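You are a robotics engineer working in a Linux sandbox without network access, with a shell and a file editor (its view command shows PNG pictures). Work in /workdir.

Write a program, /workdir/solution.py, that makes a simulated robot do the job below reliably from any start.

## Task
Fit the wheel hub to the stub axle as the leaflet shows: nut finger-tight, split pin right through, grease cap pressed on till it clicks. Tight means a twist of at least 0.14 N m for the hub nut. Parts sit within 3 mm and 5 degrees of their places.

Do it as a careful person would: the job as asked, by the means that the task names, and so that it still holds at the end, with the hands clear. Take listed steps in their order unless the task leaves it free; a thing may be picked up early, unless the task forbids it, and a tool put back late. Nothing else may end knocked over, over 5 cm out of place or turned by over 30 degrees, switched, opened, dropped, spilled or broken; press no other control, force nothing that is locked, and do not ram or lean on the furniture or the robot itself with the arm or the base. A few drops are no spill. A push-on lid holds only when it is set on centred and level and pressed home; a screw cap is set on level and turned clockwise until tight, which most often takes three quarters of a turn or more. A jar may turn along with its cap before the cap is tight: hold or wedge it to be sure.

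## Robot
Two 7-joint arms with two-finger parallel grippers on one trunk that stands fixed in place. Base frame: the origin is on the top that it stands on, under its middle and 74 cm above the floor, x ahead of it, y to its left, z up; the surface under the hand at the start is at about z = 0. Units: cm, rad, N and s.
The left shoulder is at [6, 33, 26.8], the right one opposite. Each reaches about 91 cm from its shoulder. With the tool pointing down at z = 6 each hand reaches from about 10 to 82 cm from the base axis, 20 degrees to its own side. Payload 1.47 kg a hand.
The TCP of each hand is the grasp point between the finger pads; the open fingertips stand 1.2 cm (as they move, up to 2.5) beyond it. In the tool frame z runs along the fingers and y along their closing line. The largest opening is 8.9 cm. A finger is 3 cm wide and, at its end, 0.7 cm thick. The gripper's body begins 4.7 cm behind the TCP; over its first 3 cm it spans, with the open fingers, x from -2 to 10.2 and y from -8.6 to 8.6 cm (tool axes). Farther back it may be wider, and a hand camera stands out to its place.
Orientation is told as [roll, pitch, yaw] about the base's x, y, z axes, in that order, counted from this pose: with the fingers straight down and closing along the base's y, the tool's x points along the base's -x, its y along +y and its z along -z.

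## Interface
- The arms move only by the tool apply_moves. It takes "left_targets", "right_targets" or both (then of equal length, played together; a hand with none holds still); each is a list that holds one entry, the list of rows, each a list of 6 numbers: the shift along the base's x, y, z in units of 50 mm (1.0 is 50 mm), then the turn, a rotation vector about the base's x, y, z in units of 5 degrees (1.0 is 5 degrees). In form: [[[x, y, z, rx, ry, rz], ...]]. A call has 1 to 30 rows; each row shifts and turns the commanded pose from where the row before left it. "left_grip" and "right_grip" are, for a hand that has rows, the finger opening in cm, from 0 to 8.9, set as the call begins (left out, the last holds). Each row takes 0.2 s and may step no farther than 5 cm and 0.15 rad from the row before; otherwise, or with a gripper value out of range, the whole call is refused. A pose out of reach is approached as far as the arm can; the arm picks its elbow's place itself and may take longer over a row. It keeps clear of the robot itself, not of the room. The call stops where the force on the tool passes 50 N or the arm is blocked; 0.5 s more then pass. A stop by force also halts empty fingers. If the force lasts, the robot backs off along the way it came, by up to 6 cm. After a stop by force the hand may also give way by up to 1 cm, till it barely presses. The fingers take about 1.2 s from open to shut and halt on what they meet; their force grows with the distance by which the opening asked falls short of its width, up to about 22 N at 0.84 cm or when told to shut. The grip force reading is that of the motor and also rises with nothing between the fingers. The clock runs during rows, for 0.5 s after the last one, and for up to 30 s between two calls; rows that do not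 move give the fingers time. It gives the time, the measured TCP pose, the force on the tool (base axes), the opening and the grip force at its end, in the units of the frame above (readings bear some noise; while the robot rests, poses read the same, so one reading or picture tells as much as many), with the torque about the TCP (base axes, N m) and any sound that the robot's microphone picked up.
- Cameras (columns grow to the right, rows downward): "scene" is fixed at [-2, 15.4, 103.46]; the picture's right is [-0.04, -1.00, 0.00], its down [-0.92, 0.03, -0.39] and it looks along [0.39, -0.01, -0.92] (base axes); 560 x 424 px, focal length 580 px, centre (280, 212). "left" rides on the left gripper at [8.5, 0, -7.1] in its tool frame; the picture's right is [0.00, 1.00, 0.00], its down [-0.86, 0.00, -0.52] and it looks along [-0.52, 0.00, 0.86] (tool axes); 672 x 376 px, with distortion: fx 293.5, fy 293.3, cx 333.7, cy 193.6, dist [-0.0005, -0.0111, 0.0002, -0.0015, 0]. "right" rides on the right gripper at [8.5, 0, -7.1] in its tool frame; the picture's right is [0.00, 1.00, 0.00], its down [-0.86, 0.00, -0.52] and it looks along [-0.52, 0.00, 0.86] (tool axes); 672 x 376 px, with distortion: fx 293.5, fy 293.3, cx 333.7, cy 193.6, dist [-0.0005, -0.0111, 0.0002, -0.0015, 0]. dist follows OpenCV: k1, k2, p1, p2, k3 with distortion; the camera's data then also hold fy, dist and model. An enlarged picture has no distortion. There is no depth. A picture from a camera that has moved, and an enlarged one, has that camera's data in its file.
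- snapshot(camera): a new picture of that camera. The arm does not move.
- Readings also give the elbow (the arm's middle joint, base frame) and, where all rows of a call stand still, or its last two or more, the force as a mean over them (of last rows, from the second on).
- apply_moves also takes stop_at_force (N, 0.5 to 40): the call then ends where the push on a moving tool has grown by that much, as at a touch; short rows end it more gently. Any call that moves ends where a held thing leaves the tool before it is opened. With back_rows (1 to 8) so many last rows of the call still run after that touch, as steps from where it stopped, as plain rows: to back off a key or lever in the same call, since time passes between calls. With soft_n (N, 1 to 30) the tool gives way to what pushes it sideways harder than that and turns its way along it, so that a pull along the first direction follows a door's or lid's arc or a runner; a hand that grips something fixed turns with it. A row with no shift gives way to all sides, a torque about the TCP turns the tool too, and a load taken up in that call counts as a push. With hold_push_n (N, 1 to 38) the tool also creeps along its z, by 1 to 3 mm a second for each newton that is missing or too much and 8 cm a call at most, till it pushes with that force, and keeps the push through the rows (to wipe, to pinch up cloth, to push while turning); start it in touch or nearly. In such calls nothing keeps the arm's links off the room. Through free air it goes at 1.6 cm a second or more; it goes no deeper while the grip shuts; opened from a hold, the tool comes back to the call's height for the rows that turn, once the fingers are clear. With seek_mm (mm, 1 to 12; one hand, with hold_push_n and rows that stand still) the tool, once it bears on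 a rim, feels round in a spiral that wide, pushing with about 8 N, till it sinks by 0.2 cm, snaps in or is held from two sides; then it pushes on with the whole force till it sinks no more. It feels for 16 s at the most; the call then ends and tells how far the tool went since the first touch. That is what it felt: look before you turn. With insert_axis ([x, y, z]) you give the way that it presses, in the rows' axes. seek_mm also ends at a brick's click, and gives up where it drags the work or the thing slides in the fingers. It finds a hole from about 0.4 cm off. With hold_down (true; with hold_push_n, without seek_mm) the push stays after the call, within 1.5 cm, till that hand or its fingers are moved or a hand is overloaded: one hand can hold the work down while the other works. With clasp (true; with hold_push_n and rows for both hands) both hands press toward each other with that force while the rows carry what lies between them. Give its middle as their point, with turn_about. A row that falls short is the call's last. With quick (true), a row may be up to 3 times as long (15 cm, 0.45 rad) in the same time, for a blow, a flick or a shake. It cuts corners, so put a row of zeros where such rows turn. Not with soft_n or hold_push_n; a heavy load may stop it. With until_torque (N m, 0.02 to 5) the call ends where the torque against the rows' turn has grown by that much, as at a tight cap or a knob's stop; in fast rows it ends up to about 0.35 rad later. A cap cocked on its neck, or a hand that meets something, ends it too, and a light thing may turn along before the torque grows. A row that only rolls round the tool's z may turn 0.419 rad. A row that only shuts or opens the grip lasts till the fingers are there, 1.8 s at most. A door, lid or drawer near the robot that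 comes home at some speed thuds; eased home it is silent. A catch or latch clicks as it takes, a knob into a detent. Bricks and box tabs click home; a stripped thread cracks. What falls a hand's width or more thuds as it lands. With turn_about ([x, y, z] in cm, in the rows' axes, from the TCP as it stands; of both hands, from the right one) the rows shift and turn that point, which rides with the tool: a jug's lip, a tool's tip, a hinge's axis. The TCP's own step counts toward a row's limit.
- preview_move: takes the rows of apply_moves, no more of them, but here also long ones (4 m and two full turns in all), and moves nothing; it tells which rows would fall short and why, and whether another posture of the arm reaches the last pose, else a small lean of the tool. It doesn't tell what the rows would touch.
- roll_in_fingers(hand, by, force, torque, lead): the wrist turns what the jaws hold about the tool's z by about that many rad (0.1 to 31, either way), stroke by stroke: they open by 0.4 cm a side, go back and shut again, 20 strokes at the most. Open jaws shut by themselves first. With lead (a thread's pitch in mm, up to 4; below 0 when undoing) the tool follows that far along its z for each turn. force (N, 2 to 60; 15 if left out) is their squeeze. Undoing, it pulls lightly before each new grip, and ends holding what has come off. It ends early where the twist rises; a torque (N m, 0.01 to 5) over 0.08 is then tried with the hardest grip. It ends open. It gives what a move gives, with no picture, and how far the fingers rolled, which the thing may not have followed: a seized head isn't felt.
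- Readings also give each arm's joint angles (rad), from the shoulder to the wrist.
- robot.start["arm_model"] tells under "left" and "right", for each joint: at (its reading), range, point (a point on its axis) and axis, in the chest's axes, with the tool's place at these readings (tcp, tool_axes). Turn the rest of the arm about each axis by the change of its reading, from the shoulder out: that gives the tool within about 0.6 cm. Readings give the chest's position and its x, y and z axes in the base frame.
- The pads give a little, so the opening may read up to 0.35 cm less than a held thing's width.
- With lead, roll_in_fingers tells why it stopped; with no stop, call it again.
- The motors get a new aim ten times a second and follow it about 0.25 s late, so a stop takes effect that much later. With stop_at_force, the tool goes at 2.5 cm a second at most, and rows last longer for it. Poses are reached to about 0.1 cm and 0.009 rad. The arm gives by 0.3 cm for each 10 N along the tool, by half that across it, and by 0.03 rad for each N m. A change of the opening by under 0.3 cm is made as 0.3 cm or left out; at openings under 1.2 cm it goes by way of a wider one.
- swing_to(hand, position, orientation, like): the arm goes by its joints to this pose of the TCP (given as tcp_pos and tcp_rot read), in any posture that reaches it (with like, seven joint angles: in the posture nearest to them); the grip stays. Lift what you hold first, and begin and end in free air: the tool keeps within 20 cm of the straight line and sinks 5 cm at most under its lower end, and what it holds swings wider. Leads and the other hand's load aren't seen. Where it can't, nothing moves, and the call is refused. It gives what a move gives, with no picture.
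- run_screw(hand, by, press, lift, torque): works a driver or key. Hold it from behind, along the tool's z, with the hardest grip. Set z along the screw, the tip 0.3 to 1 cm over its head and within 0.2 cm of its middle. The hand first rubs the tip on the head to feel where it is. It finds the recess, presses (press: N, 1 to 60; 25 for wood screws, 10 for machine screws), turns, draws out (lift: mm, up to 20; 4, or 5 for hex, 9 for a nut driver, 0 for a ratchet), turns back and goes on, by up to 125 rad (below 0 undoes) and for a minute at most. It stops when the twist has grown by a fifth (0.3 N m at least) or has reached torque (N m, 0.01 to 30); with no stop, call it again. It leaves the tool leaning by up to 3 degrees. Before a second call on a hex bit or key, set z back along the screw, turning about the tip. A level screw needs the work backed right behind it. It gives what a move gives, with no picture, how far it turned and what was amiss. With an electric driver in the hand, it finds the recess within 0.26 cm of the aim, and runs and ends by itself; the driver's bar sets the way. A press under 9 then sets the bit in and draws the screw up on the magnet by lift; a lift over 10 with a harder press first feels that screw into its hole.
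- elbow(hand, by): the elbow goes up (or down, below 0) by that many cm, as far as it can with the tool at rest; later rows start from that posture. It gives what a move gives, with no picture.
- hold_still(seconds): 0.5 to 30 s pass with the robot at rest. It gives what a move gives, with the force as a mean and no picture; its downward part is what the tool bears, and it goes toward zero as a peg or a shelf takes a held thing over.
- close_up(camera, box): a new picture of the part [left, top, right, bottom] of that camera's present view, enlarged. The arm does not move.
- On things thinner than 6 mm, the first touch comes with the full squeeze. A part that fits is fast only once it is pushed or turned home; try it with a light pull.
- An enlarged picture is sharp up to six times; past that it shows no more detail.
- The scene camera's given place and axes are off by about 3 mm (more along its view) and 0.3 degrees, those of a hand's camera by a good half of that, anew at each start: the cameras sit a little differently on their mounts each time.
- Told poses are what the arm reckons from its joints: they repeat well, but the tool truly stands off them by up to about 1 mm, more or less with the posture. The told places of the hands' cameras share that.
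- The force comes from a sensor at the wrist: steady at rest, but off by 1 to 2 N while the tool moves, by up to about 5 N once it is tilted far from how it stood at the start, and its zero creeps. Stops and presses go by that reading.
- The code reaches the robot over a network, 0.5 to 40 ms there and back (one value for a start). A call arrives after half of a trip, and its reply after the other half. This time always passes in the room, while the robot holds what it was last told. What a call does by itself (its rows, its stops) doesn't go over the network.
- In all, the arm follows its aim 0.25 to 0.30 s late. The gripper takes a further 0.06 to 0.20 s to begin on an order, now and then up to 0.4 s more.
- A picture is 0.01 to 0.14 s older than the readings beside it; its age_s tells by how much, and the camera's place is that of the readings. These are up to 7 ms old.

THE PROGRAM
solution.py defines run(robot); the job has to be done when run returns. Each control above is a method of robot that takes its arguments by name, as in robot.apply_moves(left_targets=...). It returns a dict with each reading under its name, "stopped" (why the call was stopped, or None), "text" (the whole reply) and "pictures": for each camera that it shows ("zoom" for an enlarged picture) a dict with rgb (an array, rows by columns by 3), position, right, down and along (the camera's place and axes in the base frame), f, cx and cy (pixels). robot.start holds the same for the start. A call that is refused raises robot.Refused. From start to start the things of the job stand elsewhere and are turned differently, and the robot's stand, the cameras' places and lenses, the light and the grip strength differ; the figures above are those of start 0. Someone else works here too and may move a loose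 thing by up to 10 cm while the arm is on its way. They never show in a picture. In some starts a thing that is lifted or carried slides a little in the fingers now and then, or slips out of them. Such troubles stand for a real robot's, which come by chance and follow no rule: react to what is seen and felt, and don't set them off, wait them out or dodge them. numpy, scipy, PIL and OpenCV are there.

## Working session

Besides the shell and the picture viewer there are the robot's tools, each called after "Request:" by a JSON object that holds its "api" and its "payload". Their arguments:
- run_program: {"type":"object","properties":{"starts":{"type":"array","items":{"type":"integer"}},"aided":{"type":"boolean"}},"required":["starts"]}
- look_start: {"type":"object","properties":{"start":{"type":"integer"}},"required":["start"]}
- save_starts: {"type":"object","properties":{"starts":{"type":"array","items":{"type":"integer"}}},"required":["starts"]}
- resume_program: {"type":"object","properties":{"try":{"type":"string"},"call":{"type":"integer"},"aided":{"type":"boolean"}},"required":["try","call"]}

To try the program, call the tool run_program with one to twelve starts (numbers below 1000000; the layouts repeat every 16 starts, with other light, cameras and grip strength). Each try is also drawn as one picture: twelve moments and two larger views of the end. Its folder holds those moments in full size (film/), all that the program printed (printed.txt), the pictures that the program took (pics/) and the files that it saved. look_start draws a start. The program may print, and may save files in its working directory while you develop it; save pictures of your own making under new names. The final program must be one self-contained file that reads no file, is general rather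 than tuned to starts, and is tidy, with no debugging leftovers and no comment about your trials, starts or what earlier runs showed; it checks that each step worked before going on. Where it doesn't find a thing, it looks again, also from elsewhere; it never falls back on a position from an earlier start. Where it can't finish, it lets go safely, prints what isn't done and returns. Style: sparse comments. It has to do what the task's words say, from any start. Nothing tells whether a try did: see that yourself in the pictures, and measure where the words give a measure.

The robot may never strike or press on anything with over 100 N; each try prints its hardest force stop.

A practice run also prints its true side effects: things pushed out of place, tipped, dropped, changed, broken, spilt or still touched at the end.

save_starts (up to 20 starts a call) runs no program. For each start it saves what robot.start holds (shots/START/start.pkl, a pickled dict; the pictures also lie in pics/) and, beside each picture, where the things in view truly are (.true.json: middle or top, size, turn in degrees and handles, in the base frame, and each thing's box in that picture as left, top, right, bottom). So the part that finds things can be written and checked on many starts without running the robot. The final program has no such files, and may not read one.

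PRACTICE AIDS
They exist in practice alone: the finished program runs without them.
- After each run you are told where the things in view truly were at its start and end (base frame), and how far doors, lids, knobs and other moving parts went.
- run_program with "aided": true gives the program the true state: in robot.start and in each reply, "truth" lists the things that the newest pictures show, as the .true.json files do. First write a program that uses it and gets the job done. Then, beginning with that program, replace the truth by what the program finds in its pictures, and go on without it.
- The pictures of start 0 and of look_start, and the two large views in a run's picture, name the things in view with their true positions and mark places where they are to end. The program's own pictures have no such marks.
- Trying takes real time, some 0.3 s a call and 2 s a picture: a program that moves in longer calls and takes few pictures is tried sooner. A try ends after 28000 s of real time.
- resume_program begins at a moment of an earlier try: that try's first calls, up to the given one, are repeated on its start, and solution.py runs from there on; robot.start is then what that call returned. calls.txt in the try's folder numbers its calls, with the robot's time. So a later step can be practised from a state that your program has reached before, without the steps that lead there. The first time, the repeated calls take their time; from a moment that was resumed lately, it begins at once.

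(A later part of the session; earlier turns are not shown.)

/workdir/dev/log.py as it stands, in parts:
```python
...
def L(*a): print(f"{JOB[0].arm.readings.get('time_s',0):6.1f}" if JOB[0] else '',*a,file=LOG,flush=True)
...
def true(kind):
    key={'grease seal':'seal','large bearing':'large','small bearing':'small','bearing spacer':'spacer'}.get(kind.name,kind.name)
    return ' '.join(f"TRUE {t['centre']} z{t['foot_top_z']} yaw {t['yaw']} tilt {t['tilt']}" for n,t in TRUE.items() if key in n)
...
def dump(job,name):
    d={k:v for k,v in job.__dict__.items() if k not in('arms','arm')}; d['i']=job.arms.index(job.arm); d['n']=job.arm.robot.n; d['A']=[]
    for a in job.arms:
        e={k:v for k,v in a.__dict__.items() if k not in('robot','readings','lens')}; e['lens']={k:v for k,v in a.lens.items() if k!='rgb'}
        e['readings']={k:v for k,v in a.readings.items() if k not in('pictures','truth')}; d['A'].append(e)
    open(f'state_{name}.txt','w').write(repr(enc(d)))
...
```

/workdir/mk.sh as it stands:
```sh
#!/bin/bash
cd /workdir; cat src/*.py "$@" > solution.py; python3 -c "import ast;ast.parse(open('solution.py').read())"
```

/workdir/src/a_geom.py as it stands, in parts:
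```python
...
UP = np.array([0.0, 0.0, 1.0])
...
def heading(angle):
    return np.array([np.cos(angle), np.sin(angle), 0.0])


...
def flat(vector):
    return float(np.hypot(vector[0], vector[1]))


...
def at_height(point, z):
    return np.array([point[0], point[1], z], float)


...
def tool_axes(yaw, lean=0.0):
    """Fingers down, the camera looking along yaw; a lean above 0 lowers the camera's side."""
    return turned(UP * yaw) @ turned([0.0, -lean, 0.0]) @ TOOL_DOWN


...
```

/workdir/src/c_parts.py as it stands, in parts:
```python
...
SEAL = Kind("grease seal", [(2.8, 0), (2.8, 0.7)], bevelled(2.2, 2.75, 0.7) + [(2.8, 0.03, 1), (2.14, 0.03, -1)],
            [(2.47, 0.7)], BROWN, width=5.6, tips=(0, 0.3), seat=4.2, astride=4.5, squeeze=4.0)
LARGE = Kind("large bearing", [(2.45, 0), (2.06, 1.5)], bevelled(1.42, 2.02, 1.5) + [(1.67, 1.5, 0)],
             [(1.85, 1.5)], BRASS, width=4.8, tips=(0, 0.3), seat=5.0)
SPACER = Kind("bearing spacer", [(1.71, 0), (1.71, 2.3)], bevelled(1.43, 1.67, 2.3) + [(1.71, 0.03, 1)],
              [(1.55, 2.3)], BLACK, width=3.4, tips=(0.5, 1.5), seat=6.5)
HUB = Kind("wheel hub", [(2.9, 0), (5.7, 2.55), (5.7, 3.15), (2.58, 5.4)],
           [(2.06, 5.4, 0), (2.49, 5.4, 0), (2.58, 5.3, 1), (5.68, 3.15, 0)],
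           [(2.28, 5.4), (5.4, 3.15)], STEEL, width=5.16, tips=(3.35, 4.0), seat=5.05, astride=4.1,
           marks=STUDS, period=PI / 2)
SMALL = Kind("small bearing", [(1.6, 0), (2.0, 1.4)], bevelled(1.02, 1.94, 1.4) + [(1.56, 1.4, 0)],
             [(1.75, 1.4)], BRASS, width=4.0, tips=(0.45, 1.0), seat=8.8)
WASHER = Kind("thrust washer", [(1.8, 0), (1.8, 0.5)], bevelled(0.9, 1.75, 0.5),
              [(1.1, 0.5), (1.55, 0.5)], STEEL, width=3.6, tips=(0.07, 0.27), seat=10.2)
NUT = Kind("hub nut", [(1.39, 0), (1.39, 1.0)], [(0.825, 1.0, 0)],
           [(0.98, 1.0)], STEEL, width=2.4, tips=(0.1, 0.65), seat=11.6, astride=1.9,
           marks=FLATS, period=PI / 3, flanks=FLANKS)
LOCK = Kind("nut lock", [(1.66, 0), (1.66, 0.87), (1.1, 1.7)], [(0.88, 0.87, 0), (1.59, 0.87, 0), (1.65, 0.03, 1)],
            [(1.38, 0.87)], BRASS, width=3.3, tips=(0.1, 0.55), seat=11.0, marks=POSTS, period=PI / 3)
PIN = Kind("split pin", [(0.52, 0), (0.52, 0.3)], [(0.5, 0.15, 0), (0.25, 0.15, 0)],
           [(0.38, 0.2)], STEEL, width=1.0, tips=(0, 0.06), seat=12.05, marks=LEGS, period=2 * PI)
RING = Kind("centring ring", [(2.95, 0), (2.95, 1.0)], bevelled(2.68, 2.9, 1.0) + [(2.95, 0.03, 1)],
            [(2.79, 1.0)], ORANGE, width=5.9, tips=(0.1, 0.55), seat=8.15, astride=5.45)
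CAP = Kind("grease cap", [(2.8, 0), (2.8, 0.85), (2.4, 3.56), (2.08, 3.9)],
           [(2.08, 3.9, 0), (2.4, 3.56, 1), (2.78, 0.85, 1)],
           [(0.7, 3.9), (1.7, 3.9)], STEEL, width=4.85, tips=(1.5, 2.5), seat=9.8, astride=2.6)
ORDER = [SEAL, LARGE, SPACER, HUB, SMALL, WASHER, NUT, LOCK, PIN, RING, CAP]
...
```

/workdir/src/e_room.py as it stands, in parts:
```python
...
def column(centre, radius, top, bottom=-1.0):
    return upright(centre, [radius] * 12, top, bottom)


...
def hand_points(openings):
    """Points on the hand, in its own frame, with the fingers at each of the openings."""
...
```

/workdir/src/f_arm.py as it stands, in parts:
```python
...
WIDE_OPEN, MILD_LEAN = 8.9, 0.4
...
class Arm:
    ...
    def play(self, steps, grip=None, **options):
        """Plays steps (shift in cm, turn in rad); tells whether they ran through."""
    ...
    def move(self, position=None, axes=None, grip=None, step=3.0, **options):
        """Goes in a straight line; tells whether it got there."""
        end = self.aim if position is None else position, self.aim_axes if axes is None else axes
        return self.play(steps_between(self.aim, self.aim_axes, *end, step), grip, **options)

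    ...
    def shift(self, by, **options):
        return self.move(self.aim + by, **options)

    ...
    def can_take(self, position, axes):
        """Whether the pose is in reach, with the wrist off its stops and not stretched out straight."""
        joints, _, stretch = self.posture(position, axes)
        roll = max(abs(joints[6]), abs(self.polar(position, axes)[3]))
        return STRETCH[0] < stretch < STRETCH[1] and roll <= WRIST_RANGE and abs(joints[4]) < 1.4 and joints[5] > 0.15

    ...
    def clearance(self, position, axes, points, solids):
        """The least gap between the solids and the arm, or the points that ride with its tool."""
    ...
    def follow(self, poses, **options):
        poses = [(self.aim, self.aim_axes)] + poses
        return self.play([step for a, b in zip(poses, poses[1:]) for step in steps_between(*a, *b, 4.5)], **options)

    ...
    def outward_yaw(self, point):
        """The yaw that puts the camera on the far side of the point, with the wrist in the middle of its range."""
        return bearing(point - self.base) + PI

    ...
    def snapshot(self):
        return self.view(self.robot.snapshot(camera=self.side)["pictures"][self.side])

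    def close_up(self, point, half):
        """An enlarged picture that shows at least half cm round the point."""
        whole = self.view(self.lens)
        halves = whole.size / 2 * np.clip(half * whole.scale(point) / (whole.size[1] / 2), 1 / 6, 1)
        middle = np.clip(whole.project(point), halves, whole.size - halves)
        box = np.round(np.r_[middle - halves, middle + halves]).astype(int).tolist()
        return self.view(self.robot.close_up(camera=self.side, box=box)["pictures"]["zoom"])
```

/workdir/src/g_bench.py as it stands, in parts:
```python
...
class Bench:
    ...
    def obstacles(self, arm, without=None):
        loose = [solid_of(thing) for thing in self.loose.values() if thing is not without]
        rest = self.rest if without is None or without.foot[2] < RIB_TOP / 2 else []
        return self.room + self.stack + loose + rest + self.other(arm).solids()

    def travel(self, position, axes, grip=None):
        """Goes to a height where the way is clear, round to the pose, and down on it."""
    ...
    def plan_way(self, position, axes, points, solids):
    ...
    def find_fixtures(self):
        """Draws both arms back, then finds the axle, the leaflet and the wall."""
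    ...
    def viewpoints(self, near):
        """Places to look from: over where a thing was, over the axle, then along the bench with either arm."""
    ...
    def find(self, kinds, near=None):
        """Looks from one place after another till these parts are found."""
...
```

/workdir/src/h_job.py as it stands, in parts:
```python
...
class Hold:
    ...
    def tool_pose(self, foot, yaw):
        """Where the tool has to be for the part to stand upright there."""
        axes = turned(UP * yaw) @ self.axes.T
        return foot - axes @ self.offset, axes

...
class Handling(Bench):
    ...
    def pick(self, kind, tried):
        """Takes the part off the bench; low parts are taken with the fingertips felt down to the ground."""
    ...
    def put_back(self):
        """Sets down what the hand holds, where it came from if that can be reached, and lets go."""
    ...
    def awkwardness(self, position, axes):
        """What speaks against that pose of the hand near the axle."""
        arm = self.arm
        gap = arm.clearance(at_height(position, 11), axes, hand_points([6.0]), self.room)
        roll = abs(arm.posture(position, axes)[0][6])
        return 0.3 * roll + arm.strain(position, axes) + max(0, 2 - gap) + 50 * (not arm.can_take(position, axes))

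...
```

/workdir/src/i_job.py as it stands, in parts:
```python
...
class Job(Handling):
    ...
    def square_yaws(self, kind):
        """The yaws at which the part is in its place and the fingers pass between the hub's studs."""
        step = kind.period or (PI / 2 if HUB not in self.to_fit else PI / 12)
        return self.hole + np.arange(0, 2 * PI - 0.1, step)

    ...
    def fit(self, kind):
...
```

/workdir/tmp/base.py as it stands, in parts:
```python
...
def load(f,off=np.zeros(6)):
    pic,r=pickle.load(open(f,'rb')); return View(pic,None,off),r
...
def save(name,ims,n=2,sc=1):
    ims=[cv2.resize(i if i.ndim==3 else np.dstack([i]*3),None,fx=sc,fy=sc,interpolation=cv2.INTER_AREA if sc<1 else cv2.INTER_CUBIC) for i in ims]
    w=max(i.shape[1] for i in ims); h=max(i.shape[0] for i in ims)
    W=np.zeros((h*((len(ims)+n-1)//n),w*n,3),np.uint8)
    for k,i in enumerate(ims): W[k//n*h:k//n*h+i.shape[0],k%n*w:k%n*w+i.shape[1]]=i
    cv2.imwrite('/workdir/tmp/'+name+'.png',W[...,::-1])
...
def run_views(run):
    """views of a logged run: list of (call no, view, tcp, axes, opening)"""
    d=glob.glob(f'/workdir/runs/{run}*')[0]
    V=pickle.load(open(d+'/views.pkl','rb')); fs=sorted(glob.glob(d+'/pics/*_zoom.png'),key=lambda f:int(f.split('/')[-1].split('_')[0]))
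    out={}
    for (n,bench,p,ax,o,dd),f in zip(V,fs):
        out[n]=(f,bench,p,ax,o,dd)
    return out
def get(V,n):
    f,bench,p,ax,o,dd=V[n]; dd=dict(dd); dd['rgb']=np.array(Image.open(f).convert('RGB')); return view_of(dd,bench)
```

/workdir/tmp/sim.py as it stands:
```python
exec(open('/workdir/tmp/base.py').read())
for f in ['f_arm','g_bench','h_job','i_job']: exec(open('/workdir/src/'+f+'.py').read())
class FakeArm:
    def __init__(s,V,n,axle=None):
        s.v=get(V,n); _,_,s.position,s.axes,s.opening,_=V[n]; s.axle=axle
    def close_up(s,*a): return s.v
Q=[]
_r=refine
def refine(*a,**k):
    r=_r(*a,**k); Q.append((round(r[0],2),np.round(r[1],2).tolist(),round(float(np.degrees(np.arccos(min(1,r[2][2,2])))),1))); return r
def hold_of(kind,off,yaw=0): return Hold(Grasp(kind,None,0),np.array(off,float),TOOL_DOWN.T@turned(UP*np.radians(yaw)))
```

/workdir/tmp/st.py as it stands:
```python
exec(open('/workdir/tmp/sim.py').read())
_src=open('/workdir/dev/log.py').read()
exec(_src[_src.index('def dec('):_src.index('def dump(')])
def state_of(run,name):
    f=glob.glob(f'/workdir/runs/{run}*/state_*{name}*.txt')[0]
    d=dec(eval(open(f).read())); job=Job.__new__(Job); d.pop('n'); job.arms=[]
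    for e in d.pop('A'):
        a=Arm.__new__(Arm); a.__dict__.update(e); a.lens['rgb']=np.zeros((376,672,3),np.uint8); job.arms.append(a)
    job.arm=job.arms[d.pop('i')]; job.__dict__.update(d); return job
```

```bash
cd /workdir && python3 - <<'E'
import json
T=json.load(open('shots/0/pics/000_left.true.json')) if False else None
import glob
f=glob.glob('shots/0/pics/*.true.json')[0]
d=json.load(open(f)); print({k:v for k,v in d.items() if k!='things'})
for t in d['things']: print(t)
E
P=runs/044_start66/pics; ls $P | grep zoom.png | sort -n | tail -12; grep -n "approach -> <grease seal" runs/044_start49/log.txt | cut -c1-200
```

```text
{'time_s': 0.0}
{'name': 'brown grease seal', 'centre': [30.3, 34.1, 0.4], 'size': [5.6, 5.6, 0.7], 'yaw': -131.0, 'tilt': 0, 'foot_top_z': [0.0, 0.7], 'box': [157, 259, 188, 289]}
{'name': 'large taper bearing', 'centre': [57.2, 23.3, 0.8], 'size': [4.9, 4.9, 1.5], 'yaw': 108.0, 'tilt': 0, 'foot_top_z': [0.0, 1.5], 'box': [218, 134, 242, 157]}
{'name': 'black bearing spacer', 'centre': [37.2, 23.3, 1.1], 'size': [3.4, 3.4, 2.3], 'yaw': 34.0, 'tilt': 0, 'foot_top_z': [0.0, 2.3], 'box': [220, 225, 240, 246]}
{'name': 'wheel hub', 'centre': [47.9, 13.7, 2.7], 'size': [11.6, 11.6, 5.4], 'yaw': 133.0, 'tilt': 0, 'foot_top_z': [0.0, 5.4], 'box': [249, 149, 309, 208]}
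{'name': 'small taper bearing', 'centre': [46.4, 41.8, 0.7], 'size': [4.1, 4.1, 1.4], 'yaw': -117.0, 'tilt': 0, 'foot_top_z': [0.0, 1.4], 'box': [125, 186, 146, 206]}
{'name': 'thrust washer', 'centre': [30.2, -6.7, 1.5], 'size': [3.6, 3.6, 0.5], 'yaw': -117.0, 'tilt': 0, 'foot_top_z': [1.3, 1.8], 'box': [383, 256, 403, 275]}
{'name': 'slotted nut lock', 'centre': [18.1, 12.1, 0.9], 'size': [3.3, 3.3, 1.7], 'yaw': 91.0, 'tilt': 0, 'foot_top_z': [0.0, 1.7], 'box': [285, 326, 303, 345]}
{'name': 'split pin', 'centre': [27.4, -12.2, 1.5], 'size': [4.1, 1.0, 0.3], 'yaw': -117.0, 'tilt': 0, 'foot_top_z': [1.3, 1.6], 'box': [414, 274, 435, 285]}
{'name': 'orange centring ring', 'centre': [12.4, 19.0, 0.5], 'size': [5.9, 5.9, 1.0], 'yaw': -136.0, 'tilt': 0, 'foot_top_z': [0.0, 1.0], 'box': [241, 352, 273, 388]}
{'name': 'hub nut', 'centre': [12.6, 6.0, 0.5], 'size': [2.4, 2.8, 1.0], 'yaw': -91.0, 'tilt': 0, 'foot_top_z': [0.0, 1.0], 'box': [323, 358, 338, 375]}
{'name': 'grease cap', 'centre': [26.4, 5.5, 1.9], 'size': [5.6, 5.6, 3.9], 'yaw': -73.0, 'tilt': 0, 'foot_top_z': [0.0, 3.9], 'box': [312, 272, 343, 305]}
{'name': 'leaflet', 'centre': [60.0, -0.7, 13.3], 'size': [42.0, 19.3, 26.5], 'yaw': -140.0, 'tilt': 0, 'foot_top_z': [0.0, 26.5], 'box': [245, 0, 484, 229]}
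{'name': 'ribbed parts rest', 'centre': [28.7, -9.6, 0.7], 'size': [9.6, 4.4, 1.3], 'yaw': -117.0, 'tilt': 0, 'foot_top_z': [0.0, 1.3], 'box': [380, 253, 437, 296]}
408_zoom.png
415_zoom.png
420_zoom.png
433_zoom.png
434_zoom.png
437_zoom.png
438_zoom.png
443_zoom.png
457_zoom.png
458_zoom.png
461_zoom.png
462_zoom.png
19:  74.7 approach -> <grease seal [ 10.93 -18.77   0.05] 0.0 q0.90> <right turn 250 lean 0.2 shift 0> #57 TRUE [10.9, -18.9, 0.4] z[0.0, 0.7] yaw 91.0 tilt 0
25:  95.0 approach -> <grease seal [ 10.94 -18.76   0.06] -0.0 q0.88> <right turn 250 lean 0.3 shift -0.8> #73 TRUE [10.9, -18.9, 0.4] z[0.0, 0.7] yaw 91.0 tilt 0
34: 118.4 approach -> <grease seal [ 18.29 -17.25   0.1 ] -0.0 q0.81> <right turn 220 lean 0.1 shift 0> #90 TRUE [18.2, -17.4, 0.4] z[0.0, 0.7] yaw -132.0 tilt 180
```

```bash
cd /workdir && cat > tmp/v1.py <<'E'
exec(open('/workdir/tmp/base.py').read())
V=run_views('044_start49'); A=[get(V,73).rgb,get(V,90).rgb]
V=run_views('044_start66'); A+=[get(V,n).rgb for n in (374,391,396,415)]
save('m',A,2,0.85)
E
python3 tmp/v1.py; grep -n "washer" runs/044_start66/log.txt | cut -c1-220
```

```text
4:  53.7 note -> None #38<thrust washer [ 30.99 -54.02   1.3 ] 0.0 q0.86>
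70: 269.2 state thrust washer #180
72: 276.0 approach -> <thrust washer [ 31.2  -54.16   1.36] -0.0 q0.94> <right turn 85 lean 0 shift 0> #185 TRUE [31.2, -54.2, 1.5] z[1.3, 1.8] yaw -120.0 tilt 0
77: 293.3 look_round -> None #199 missing ['thrust washer']
78: 298.0 look_round -> None #202 missing ['thrust washer']
80: 307.6 look_round -> None #207 missing ['thrust washer']
83: 312.8 look_round -> None #213 missing ['thrust washer']
85: 319.1 look_round -> None #217 missing ['thrust washer']
86: 325.2 look_round -> None #221 missing ['thrust washer']
87: 330.4 look_round -> None #226 missing ['thrust washer']
88: 342.1 look_round -> None #230 missing ['thrust washer']
90: 346.5 look_round -> None #235 missing ['thrust washer']
91: 352.3 look_round -> None #238 missing ['thrust washer']
92: 356.6 look_round -> None #241 missing ['thrust washer']
94: 365.1 look_round -> None #245 missing ['thrust washer']
95: 371.9 note -> None #251<thrust washer [ 34.25 -53.59  -0.  ] 0.0 q0.49>
98: 378.4 approach -> <thrust washer [ 34.09 -53.55   0.11] -0.0 q0.36> <right turn 200 lean 0 shift 0.4> #255 TRUE [34.1, -53.6, 1.1] z[-0.1, 2.3] yaw -159.0 tilt 151
104: 406.5 on_axle -> <thrust washer [ 34.97 -26.9   10.18] 0.0 q0.88> True #278 A0.75[ 34.97 -26.92  10.42]t6 B0.88[ 34.97 -26.9   10.18]t0 TRUE [35.0, -27.0, 10.4] z[10.2, 10.7] yaw -178.0 tilt 180
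105: 406.5 fit -> None ======== thrust washer #278
```

View /workdir/tmp/m.png

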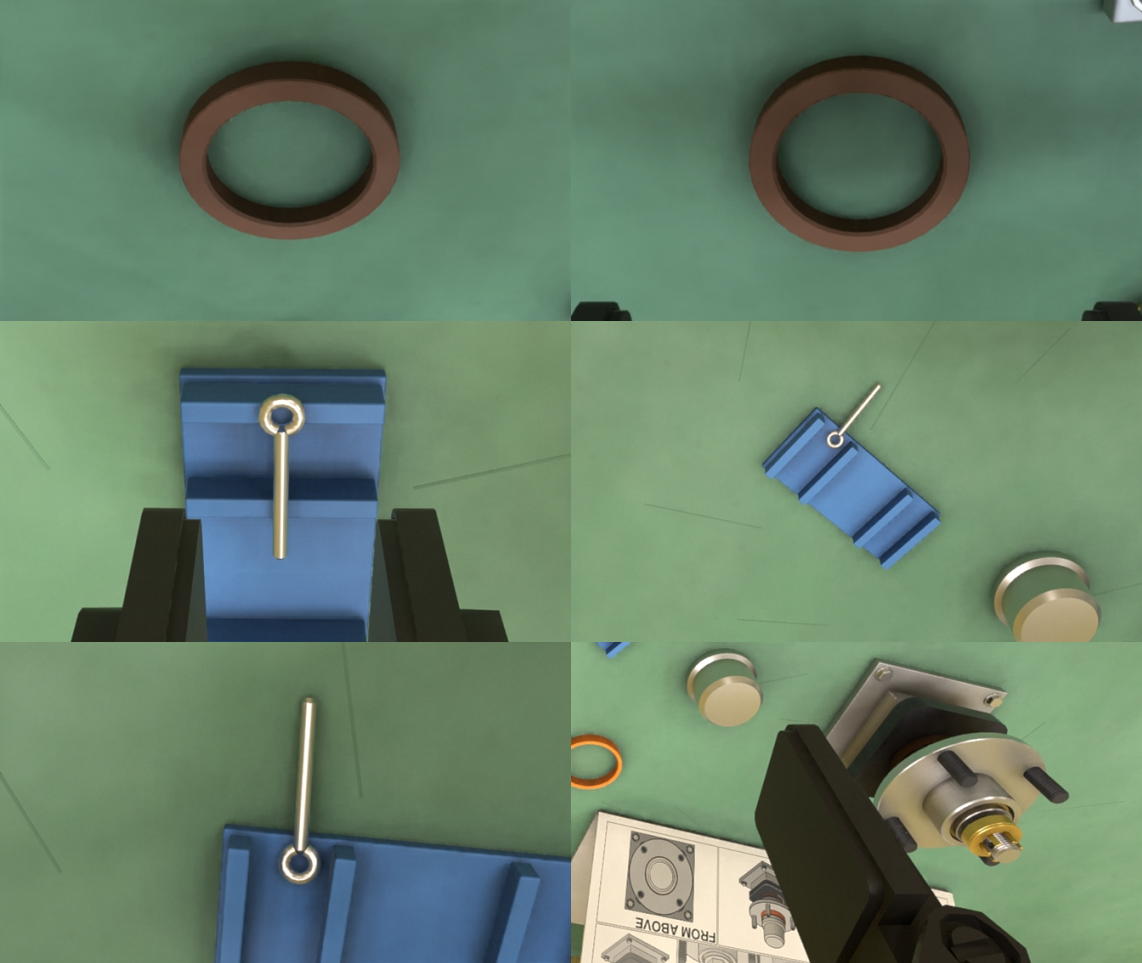

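```bash
cd /workdir && cat > dev/drops.py <<'E'

def truth_of(kind):
    key={'grease seal':'seal','large bearing':'large','small bearing':'small','bearing spacer':'spacer'}.get(kind.name,kind.name)
    return next(((n,t) for n,t in TRUE.items() if key in n),(None,None))
SAMPLES=[]
def drop(job,kind,rng):
    hold=job.pick(kind,[]); arm=job.arm
    yaw=job.hole; target=hold.tool_pose(arm.axle+13.8*UP-(kind is PIN)*5.5*heading(yaw),yaw)
    yaws=job.square_yaws(kind) if kind is not PIN else [job.hole]
    yaw=min(yaws,key=lambda y:job.awkwardness(*hold.tool_pose(arm.axle+13.8*UP,y)))
    target=hold.tool_pose(arm.axle+13.8*UP-(kind is PIN)*5.5*heading(yaw),yaw)
    way=job.plan_way(*target,np.vstack([hand_points([arm.opening]),job.load]),job.obstacles(arm))
    u=rng.random(); g=min(8.9,kind.width+1.0)
    try:
        if u<0.2: phase='lift'; arm.shift(0.5*UP,grip=g)
        elif u<0.35: phase='rise'; arm.move(at_height(arm.aim,way[0][0][2]),grip=g)
        else:
            arm.move(at_height(arm.aim,way[0][0][2])); k=int(rng.integers(0,max(1,len(way)-3)))
            phase=f'way {k}/{len(way)}'
            if k: arm.follow(way[1:k+1])
            arm.follow(way[k+1:],grip=g)
    except Dropped: pass
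    job.way_back,job.load=None,np.zeros((0,3))
    arm.play([np.zeros(6)]*12)
    name,_=truth_of(kind); TRUE.pop(name,None)
    arm.robot.snapshot(camera='scene')
    for a,p,ax in [(arm,None,None)]+list(job.viewpoints(arm.position))[:11]:
        if name in TRUE: break
        if p is not None:
            if not a.can_take(p,ax): continue
            job.travel(p,ax,WIDE_OPEN)
        arm.snapshot(); arm.robot.snapshot(camera='scene')
    if name not in TRUE: L('SAMPLE',kind.name,phase,'GONE'); return False
    c=np.array(TRUE[name]['centre']); calls=[]
    for roll in (0,2.0,-2.0,1.0,-1.0):
        yaw=arm.outward_yaw(c)-roll; p=at_height(c-2*heading(yaw),max(c[2]+14,19)); ax=tool_axes(yaw)
        if len(calls)<3 and arm.can_take(p,ax) and arm.clearance(p,ax,hand_points([WIDE_OPEN]),job.obstacles(arm))>1:
            job.travel(p,ax,WIDE_OPEN); arm.close_up(c,max(kind.radius,2)+3); calls.append(arm.robot.n)
    t=dict(TRUE[name]); L('SAMPLE',kind.name,phase,calls,true(kind),f'r{flat(np.array(t["centre"])-job.axle):.1f}')
    SAMPLES.append(dict(kind=kind.name,phase=phase,calls=calls,truth=t,all=dict(TRUE),state=len(SAMPLES))); dump(job,f's{len(SAMPLES)-1}_'); pickle.dump(SAMPLES,open('samples.pkl','wb'))
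    tilt=t['tilt'] if kind in (LARGE,HUB,SMALL,LOCK,CAP) else min(t['tilt'],180-t['tilt'])
    ok=tilt<3 and (t['foot_top_z'][0]<0.1 or abs(t['foot_top_z'][0]-1.3)<0.1) and flat(np.array(t['centre'])-job.axle)>9
    if ok:
        job.find([kind],c); ok=kind in job.loose
    if not ok: job.stack.append(column(at_height(t['centre'],0),max(kind.radius,2.1),t['foot_top_z'][1]))
    return ok
def run(robot):
    job=Job(robot); job.find_fixtures(); job.find(ORDER)
    rng=np.random.default_rng(int(abs(job.arm.axle[0])*1e5)%100000)
    if rng.random()<0.6:
        for kind in ORDER[:4]: job.fit(kind)
        kinds=[PIN,WASHER,SMALL,LOCK,NUT,RING,CAP]
    else: kinds=[PIN,LARGE,SPACER,SEAL,CAP,HUB]
    for again in range(3):
        for kind in list(kinds):
            if job.arm.readings['time_s']>1000: return
            try:
                if not drop(job,kind,rng): kinds.remove(kind); job.to_fit.remove(kind)
            except (Trouble,robot.Refused) as e:
                job.put_back(); kinds.remove(kind)
E
./mk.sh dev/log.py dev/drops.py
```

```text
(no output)
```

Request:
{"api": "run_program", "payload": {"starts": [67,68,69,70,71,72,73,74], "aided": true}}

```text
start 67: the program ran to its end; ended at 933 s after 613 calls; force stops 0; side effects: wh spacer was dropped, not set down; wh hub was dropped, not set down; wh cap was dropped, not set down; picture: runs/045_start67/film.png
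truly, at the start (base frame, cm): brown grease seal middle [14.5, 24.8, 0.4], turned -71.0 degrees; large taper bearing middle [37.4, 47.8, 0.8], turned 4.0 degrees; black bearing spacer middle [30.0, 44.7, 1.1], turned 105.0 degrees; wheel hub middle [29.5, 33.2, 2.7], turned -29.0 degrees; thrust washer middle [22.0, 3.4, 1.5], turned -118.0 degrees; slotted nut lock middle [11.5, -4.0, 0.9], turned -28.0 degrees; orange centring ring middle [25.1, -12.9, 0.5], turned 69.0 degrees; hub nut middle [4.7, 17.2, 0.5], turned -38.0 degrees; grease cap middle [20.3, 13.5, 1.9], turned -40.0 degrees; leaflet middle [52.9, 17.7, 13.3], turned -100.0 degrees; ribbed parts rest middle [20.4, 0.5, 0.7], turned -118.0 degrees
truly, at the end (base frame, cm): brown grease seal middle [19.1, 15.0, 1.1], turned -133.0 degrees; large taper bearing middle [26.3, 40.0, 0.8], turned 0.0 degrees; black bearing spacer middle [46.1, 40.8, 1.9], turned 138.0 degrees; wheel hub middle [28.0, 34.9, 2.7], turned -131.0 degrees; small taper bearing middle [19.0, 62.6, 0.7], turned -19.0 degrees; thrust washer middle [22.9, 5.0, 1.2], turned -127.0 degrees; slotted nut lock middle [11.5, -4.0, 0.9], turned -28.0 degrees; orange centring ring middle [25.1, -12.9, 0.5], turned 69.0 degrees; hub nut middle [4.7, 17.2, 0.5], turned -38.0 degrees; grease cap middle [28.1, -0.7, 1.9], turned 149.0 degrees
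TROUBLE 661.6 the hand could not get at the split pin

start 68: the program ran to its end; ended at 657 s after 434 calls; force stops 0; side effects: wh inner was dropped, not set down; wh hub was dropped, not set down; wh spacer was dropped, not set down; wh cap was dropped, not set down; picture: runs/045_start68/film.png
truly, at the start (base frame, cm): brown grease seal middle [21.5, -21.1, 0.4], turned -90.0 degrees; large taper bearing middle [18.7, -1.3, 0.8], turned -144.0 degrees; black bearing spacer middle [17.5, -10.9, 1.1], turned -33.0 degrees; wheel hub middle [33.2, -4.7, 2.7], turned 96.0 degrees; small taper bearing middle [14.2, 13.0, 0.7], turned 156.0 degrees; thrust washer middle [58.4, -31.8, 1.5], turned -52.0 degrees; slotted nut lock middle [42.3, -43.3, 0.9], turned 137.0 degrees; split pin middle [62.2, -36.7, 1.5], turned -52.0 degrees; orange centring ring middle [74.3, -28.6, 0.5], turned 37.0 degrees; hub nut middle [42.0, -36.3, 0.5], turned -85.0 degrees; grease cap middle [33.7, -28.4, 1.9], turned -53.0 degrees; leaflet middle [58.0, 4.6, 13.3], turned -50.0 degrees
truly, at the end (base frame, cm): brown grease seal middle [28.5, -22.6, 0.4], turned -48.0 degrees; large taper bearing middle [13.0, -13.9, 0.8], turned 57.0 degrees; black bearing spacer middle [25.8, -15.9, 1.1], turned 65.0 degrees; wheel hub middle [27.3, -1.2, 2.7], turned -149.0 degrees; small taper bearing middle [14.2, 13.0, 0.7], turned 156.0 degrees; thrust washer middle [58.4, -31.8, 1.5], turned -52.0 degrees; slotted nut lock middle [42.3, -43.3, 0.9], turned 137.0 degrees; orange centring ring middle [74.3, -28.6, 0.5], turned 37.0 degrees; hub nut middle [42.0, -36.3, 0.5], turned -85.0 degrees; grease cap middle [44.1, -25.8, 1.9], turned -134.0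 degrees; leaflet middle [58.0, 4.6, 13.3], turned -50.0 degrees

start 69: the program ran to its end; ended at 732 s after 475 calls; force stops 0; side effects: wh cap was dropped, not set down; wh outer was dropped, not set down; picture: runs/045_start69/film.png
truly, at the start (base frame, cm): brown grease seal middle [26.1, 48.0, 0.4], turned 19.0 degrees; large taper bearing middle [44.4, 38.7, 0.8], turned 136.0 degrees; black bearing spacer middle [26.3, 36.0, 1.1], turned -104.0 degrees; wheel hub middle [49.8, 24.4, 2.7], turned 132.0 degrees; small taper bearing middle [60.0, 33.7, 0.7], turned 122.0 degrees; thrust washer middle [13.9, 8.5, 1.5], turned -114.0 degrees; slotted nut lock middle [12.4, 16.3, 0.9], turned 165.0 degrees; orange centring ring middle [40.1, 8.9, 0.5], turned 174.0 degrees; hub nut middle [37.2, 27.0, 0.5], turned -26.0 degrees; grease cap middle [24.3, 13.6, 1.9], turned -123.0 degrees; leaflet middle [54.7, -0.2, 13.3], turned -132.0 degrees; ribbed parts rest middle [12.6, 5.5, 0.7], turned -114.0 degrees
truly, at the end (base frame, cm): black bearing spacer middle [33.9, 19.8, 7.6], turned -144.0 degrees; wheel hub middle [33.9, 19.9, 7.8], turned 133.0 degrees; small taper bearing middle [50.7, 28.4, 0.7], turned -94.0 degrees; thrust washer middle [16.1, 8.8, 1.1], turned -49.0 degrees; slotted nut lock middle [29.5, 5.3, 0.9], turned -159.0 degrees; split pin middle [21.8, 1.0, 0.3], turned 38.0 degrees; orange centring ring middle [38.8, 17.1, 3.8], turned -130.0 degrees; hub nut middle [37.3, 28.1, 1.2], turned -45.0 degrees; grease cap middle [37.6, 8.3, 2.6], turned 78.0 degrees; leaflet middle [54.7, -0.2, 13.3], turned -132.0 degrees; ribbed parts rest middle [12.5, 5.2, 0.7], turned -112.0 degrees

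start 70: the program ran to its end; ended at 915 s after 608 calls; force stops 0; side effects: none; picture: runs/045_start70/film.png
truly, at the start (base frame, cm): brown grease seal middle [17.1, -1.2, 0.4], turned 71.0 degrees; large taper bearing middle [44.1, -20.9, 0.8], turned -22.0 degrees; black bearing spacer middle [25.9, -20.8, 1.1], turned 67.0 degrees; wheel hub middle [30.1, -6.7, 2.7], turned -142.0 degrees; small taper bearing middle [37.8, 0.9, 0.7], turned 130.0 degrees; thrust washer middle [64.8, -20.6, 1.5], turned -39.0 degrees; slotted nut lock middle [35.4, -38.2, 0.9], turned 5.0 degrees; split pin middle [69.6, -24.6, 1.5], turned -39.0 degrees; orange centring ring middle [58.0, -26.3, 0.5], turned -162.0 degrees; hub nut middle [36.7, -25.7, 0.5], turned -160.0 degrees; grease cap middle [48.8, -13.5, 1.9], turned -60.0 degrees; leaflet middle [54.7, 10.0, 13.3], turned -50.0 degrees
truly, at the end (base frame, cm): brown grease seal middle [36.8, -15.6, 4.6], turned 2.0 degrees; large taper bearing middle [36.7, -15.6, 5.8], turned -118.0 degrees; black bearing spacer middle [36.7, -15.6, 7.6], turned 37.0 degrees; wheel hub middle [36.7, -15.6, 7.8], turned 133.0 degrees; small taper bearing middle [33.8, 1.2, 0.7], turned 33.0 degrees; thrust washer middle [55.0, -21.8, 0.2], turned 23.0 degrees; slotted nut lock middle [28.3, -34.6, 0.9], turned 35.0 degrees; split pin middle [45.1, -22.6, 0.2], turned 54.0 degrees; orange centring ring middle [42.7, -16.2, 8.0], turned -118.0 degrees; hub nut middle [39.5, -23.3, 0.5], turned -112.0 degrees; grease cap middle [50.2, -10.6, 1.9], turned -41.0 degrees; ribbed parts rest middle [68.5, -22.2, 0.7], turned -49.0 degrees; leaflet middle [54.7, 10.0, 13.3], turned -50.0 degrees
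TROUBLE 788.5 there is no room to take the split pin

start 71: the program ran to its end; ended at 771 s after 518 calls; force stops 0; side effects: none; picture: runs/045_start71/film.png
truly, at the start (base frame, cm): brown grease seal middle [26.7, -18.1, 0.4], turned 151.0 degrees; large taper bearing middle [17.2, -29.1, 0.8], turned -137.0 degrees; black bearing spacer middle [11.5, -19.3, 1.1], turned -115.0 degrees; wheel hub middle [27.9, 3.3, 2.7], turned 34.0 degrees; small taper bearing middle [14.9, -3.3, 0.7], turned 116.0 degrees; thrust washer middle [50.9, -18.5, 1.5], turned -17.0 degrees; slotted nut lock middle [38.1, -4.1, 0.9], turned 54.0 degrees; split pin middle [56.9, -20.2, 1.5], turned -17.0 degrees; orange centring ring middle [72.2, -32.8, 0.5], turned 132.0 degrees; hub nut middle [35.2, -33.4, 0.5], turned 145.0 degrees; grease cap middle [39.2, -26.3, 1.9], turned 57.0 degrees; leaflet middle [62.0, -1.6, 13.3], turned -52.0 degrees; ribbed parts rest middle [54.1, -19.4, 0.7], turned -17.0 degrees
truly, at the end (base frame, cm): brown grease seal middle [36.8, -15.6, 4.6], turned 135.0 degrees; large taper bearing middle [36.8, -15.6, 5.8], turned -135.0 degrees; black bearing spacer middle [36.7, -15.6, 7.6], turned -156.0 degrees; wheel hub middle [36.7, -15.6, 7.8], turned 43.0 degrees; small taper bearing middle [14.0, -3.3, 0.7], turned 38.0 degrees; thrust washer middle [40.5, -16.1, 10.7], turned 19.0 degrees; slotted nut lock middle [40.8, 10.2, 1.2], turned -128.0 degrees; split pin middle [55.2, -19.1, 1.1], turned 104.0 degrees; orange centring ring middle [66.4, -28.1, 0.5], turned 141.0 degrees; hub nut middle [37.6, -30.2, 0.5], turned 152.0 degrees; grease cap middle [54.4, -25.8, 1.9], turned 28.0 degrees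; ribbed parts rest middle [54.3, -19.1, 0.7], turned -18.0 degrees; leaflet middle [62.0, -1.6, 13.3], turned -52.0 degrees
TROUBLE 118.0 the hand could not get at the large bearing
TROUBLE 143.3 the hand could not get at the large bearing

start 72: the program ran to its end; ended at 570 s after 385 calls; force stops 0; side effects: wh cap was dropped, not set down; wh spacer was dropped, not set down; wh inner was dropped, not set down; picture: runs/045_start72/film.png
truly, at the start (base frame, cm): brown grease seal middle [23.2, 19.7, 0.4], turned -66.0 degrees; large taper bearing middle [25.2, -19.8, 0.8], turned 165.0 degrees; wheel hub middle [23.7, 0.9, 2.7], turned 83.0 degrees; small taper bearing middle [45.5, -4.4, 0.7], turned -126.0 degrees; thrust washer middle [43.4, -23.3, 1.5], turned -36.0 degrees; slotted nut lock middle [69.7, -32.2, 0.9], turned 18.0 degrees; split pin middle [48.3, -27.0, 1.5], turned -36.0 degrees; orange centring ring middle [45.6, -39.5, 0.5], turned 99.0 degrees; hub nut middle [36.5, -30.7, 0.5], turned -22.0 degrees; grease cap middle [50.9, -16.2, 1.9], turned 118.0 degrees; leaflet middle [60.0, 1.4, 13.3], turned -45.0 degrees; ribbed parts rest middle [46.0, -25.3, 0.7], turned -36.0 degrees
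truly, at the end (base frame, cm): brown grease seal middle [45.8, -3.4, 1.4], turned -37.0 degrees; large taper bearing middle [36.7, 10.0, 2.2], turned 63.0 degrees; black bearing spacer middle [25.5, -15.9, 1.1], turned 78.0 degrees; wheel hub middle [20.0, 9.1, 2.7], turned 82.0 degrees; small taper bearing middle [45.5, -4.4, 0.7], turned -125.0 degrees; thrust washer middle [43.3, -23.5, 1.5], turned -38.0 degrees; slotted nut lock middle [69.7, -32.2, 0.9], turned 18.0 degrees; split pin middle [52.6, -31.9, 0.2], turned 160.0 degrees; orange centring ring middle [45.6, -39.5, 0.5], turned 99.0 degrees; hub nut middle [36.5, -30.7, 0.5], turned -22.0 degrees; grease cap middle [49.9, -34.2, 1.9], turned -7.0 degrees; leaflet middle [60.1, 1.4, 13.3], turned -45.0 degrees; ribbed parts rest middle [45.8, -25.6, 0.7], turned -39.0 degrees
TROUBLE 365.6 the hand could not get at the split pin
TROUBLE 568.0 the fingers missed the wheel hub

start 73: the program ran to its end; ended at 748 s after 479 calls; force stops 0; side effects: none; picture: runs/045_start73/film.png
truly, at the start (base frame, cm): brown grease seal middle [34.9, 4.3, 0.4], turned 55.0 degrees; large taper bearing middle [22.2, -32.1, 0.8], turned -173.0 degrees; black bearing spacer middle [12.2, -4.9, 1.1], turned 98.0 degrees; wheel hub middle [25.9, -16.5, 2.7], turned -117.0 degrees; small taper bearing middle [38.8, -13.9, 0.7], turned 120.0 degrees; thrust washer middle [28.6, -48.0, 1.5], turned -83.0 degrees; slotted nut lock middle [46.7, -21.7, 0.9], turned 75.0 degrees; split pin middle [29.4, -54.1, 1.5], turned -83.0 degrees; orange centring ring middle [26.4, -69.3, 0.5], turned -119.0 degrees; hub nut middle [17.5, -39.2, 0.5], turned -50.0 degrees; grease cap middle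 [37.3, -35.9, 1.9], turned -126.0 degrees; leaflet middle [63.9, -18.9, 13.3], turned -86.0 degrees
truly, at the end (base frame, cm): brown grease seal middle [35.0, -27.0, 4.6], turned 20.0 degrees; large taper bearing middle [35.0, -27.0, 5.8], turned 151.0 degrees; black bearing spacer middle [35.0, -27.0, 7.6], turned 39.0 degrees; wheel hub middle [34.9, -27.0, 7.8], turned -179.0 degrees; small taper bearing middle [41.6, -21.7, 1.5], turned 59.0 degrees; thrust washer middle [30.6, -41.3, 0.4], turned -36.0 degrees; slotted nut lock middle [43.9, -23.0, 1.7], turned 62.0 degrees; split pin middle [29.5, -42.8, 0.2], turned -170.0 degrees; orange centring ring middle [39.9, -36.3, 0.5], turned -74.0 degrees; hub nut middle [52.1, -36.2, 0.5], turned -7.0 degrees; grease cap middle [28.3, -39.7, 2.3], turned -64.0 degrees; leaflet middle [63.9, -18.9, 13.3], turned -85.0 degrees; ribbed parts rest middle [29.0, -51.2, 0.7], turned -83.0 degrees
TROUBLE 544.0 there is no room to take the split pin

start 74: the program ran to its end; ended at 574 s after 387 calls; force stops 0; side effects: none; picture: runs/045_start74/film.png
truly, at the start (base frame, cm): brown grease seal middle [9.9, 9.3, 0.4], turned 87.0 degrees; large taper bearing middle [19.2, -23.9, 0.8], turned -95.0 degrees; black bearing spacer middle [16.3, -13.0, 1.1], turned -49.0 degrees; wheel hub middle [21.5, 1.5, 2.7], turned 74.0 degrees; small taper bearing middle [21.1, 19.9, 0.7], turned -66.0 degrees; thrust washer middle [53.2, -28.7, 1.5], turned -75.0 degrees; slotted nut lock middle [23.4, -34.4, 0.9], turned 36.0 degrees; split pin middle [54.7, -34.7, 1.5], turned -75.0 degrees; orange centring ring middle [48.6, -48.4, 0.5], turned 129.0 degrees; hub nut middle [34.9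, -21.6, 0.5], turned 110.0 degrees; grease cap middle [44.9, -19.7, 1.9], turned 90.0 degrees; leaflet middle [52.8, 0.4, 13.3], turned -43.0 degrees; ribbed parts rest middle [54.0, -31.9, 0.7], turned -75.0 degrees
truly, at the end (base frame, cm): brown grease seal middle [29.7, -15.6, 4.6], turned 52.0 degrees; large taper bearing middle [29.7, -15.6, 5.8], turned -172.0 degrees; black bearing spacer middle [29.7, -15.6, 7.6], turned -125.0 degrees; wheel hub middle [29.7, -15.6, 7.8], turned 43.0 degrees; small taper bearing middle [19.4, 16.8, 0.7], turned 76.0 degrees; thrust washer middle [49.7, -31.9, 0.2], turned -80.0 degrees; slotted nut lock middle [23.7, -26.9, 0.9], turned 26.0 degrees; split pin middle [54.4, -32.3, 0.6], turned 64.0 degrees; orange centring ring middle [48.7, -24.1, 0.5], turned -90.0 degrees; hub nut middle [35.9, -21.7, 0.5], turned 110.0 degrees; grease cap middle [44.2, -19.0, 1.9], turned 66.0 degrees; ribbed parts rest middle [54.8, -32.3, 0.7], turned -81.0 degrees; leaflet middle [52.8, 0.4, 13.3], turned -43.0 degrees
TROUBLE 366.0 the fingers missed the nut lock
```

```bash
cd /workdir; python3 - <<'E'
import glob,pickle,collections
S=collections.defaultdict(list)
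for f in sorted(glob.glob('runs/045*/samples.pkl')):
    run=f.split('/')[1][-2:]
    for s in pickle.load(open(f,'rb')):
        t=s['truth']; z=t['foot_top_z']; tl=t['tilt']
        S[s['kind']].append(f"{run}.{s['state']}{s['phase'][0]}:"+('ok' if tl<3 and abs(z[0])<0.1 else f"t{tl}z{z[0]}"))
for k,v in S.items(): print(k,len(v),' '.join(v))
E
grep -h GONE runs/045*/log.txt
```

```text
split pin 10 67.0w:t180z0.0 67.6w:ok 68.0w:t16z0.3 69.0w:t90z-0.3 70.0w:ok 70.7w:ok 71.0l:t17z0.4 72.0w:t180z0.0 73.0w:t180z0.0 74.0l:t0z0.4
large bearing 5 67.1l:ok 67.7l:ok 67.11l:ok 68.1w:t180z0.0 72.1w:t103z-0.7
bearing spacer 9 67.2w:ok 67.8w:ok 67.12w:t146z-0.3 68.2w:t180z0.0 68.6l:t180z0.0 68.10r:t180z0.0 72.2l:ok 72.6w:ok 72.9w:ok
grease seal 7 67.3w:ok 67.9w:t180z0.0 67.13w:t14z-0.2 68.3w:t180z0.0 68.7w:ok 68.11w:ok 72.3w:t158z-0.3
grease cap 11 67.4w:t180z0.0 68.4l:ok 68.8w:t180z0.0 69.6w:ok 69.10w:t97z-0.6 70.6w:t180z0.0 71.6w:t180z0.0 72.4r:ok 72.7w:t180z0.0 73.6r:t169z-0.2 74.5w:t180z0.0
wheel hub 8 67.5w:ok 67.10w:ok 67.14w:ok 68.5l:ok 68.9w:ok 68.12w:ok 72.5l:ok 72.8l:ok
thrust washer 10 69.1r:t0z1.3 69.7w:t151z-0.3 70.1l:t0z1.3 70.8r:t0z1.3 70.13w:ok 71.1w:t2z10.4 73.1w:t6z-0.1 74.1w:t180z0.0 74.6l:t180z0.0 74.7r:t180z0.0
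small bearing 9 69.2w:t180z0.0 70.2l:ok 70.9l:ok 70.14l:t180z0.0 71.2r:ok 71.7r:t180z0.0 73.2w:ok 73.7w:t28z-0.5 74.2w:t180z0.0
nut lock 7 69.3w:ok 69.8w:t180z0.0 70.3w:ok 70.10w:t180z0.0 71.3w:t158z-0.2 73.3w:ok 73.8r:t44z-0.4
hub nut 11 69.4r:t90z-0.6 70.4l:ok 70.11l:ok 70.15w:ok 71.4r:ok 71.8l:ok 71.10w:ok 73.4w:ok 73.9w:ok 73.10w:t180z0.0 74.3l:ok
centring ring 10 69.5w:t180z0.0 69.9w:t180z0.0 69.11w:t90z0.4 70.5l:ok 70.12w:t41z5.0 71.5w:ok 71.9l:ok 71.11w:ok 73.5w:t53z3.7 74.4w:t46z-0.8
```

```bash
cd /workdir && cat > tmp/smp.py <<'E'
exec(open('/workdir/tmp/st.py').read())
def samples(pat='045'):
    out=[]
    for f in sorted(glob.glob(f'/workdir/runs/{pat}*/samples.pkl')):
        run=f.split('/')[-2]; V=run_views(run)
        for s in pickle.load(open(f,'rb')):
            s['kind']=next(k for k in ORDER if k.name==s['kind']); s['run']=run; s['V']=V; s['id']=f"{run[-2:]}.{s['state']}"
            t=s['truth']; tl=t['tilt'] if s['kind'] in (LARGE,HUB,SMALL,LOCK,CAP) else min(t['tilt'],180-t['tilt']); z=t['foot_top_z'][0]
            s['hard']=not(tl<3 and (abs(z)<0.1 or abs(z-1.3)<0.1)); out.append(s)
    return out
def label(im,t): im=im.copy(); cv2.putText(im,t,(5,22),0,0.8,(255,255,0),2); return im
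E
cat > tmp/v2.py <<'E'
exec(open('/workdir/tmp/smp.py').read())
H=[s for s in samples() if s['hard'] and s['calls']]; print(len(H))
A=[label(get(s['V'],s['calls'][0]).rgb[:,130:540],f"{s['id']} {SHORT[s['kind']]} t{s['truth']['tilt']}") for s in H]
save('m',A,7,0.55)
E
python3 tmp/v2.py
```

```text
34
```

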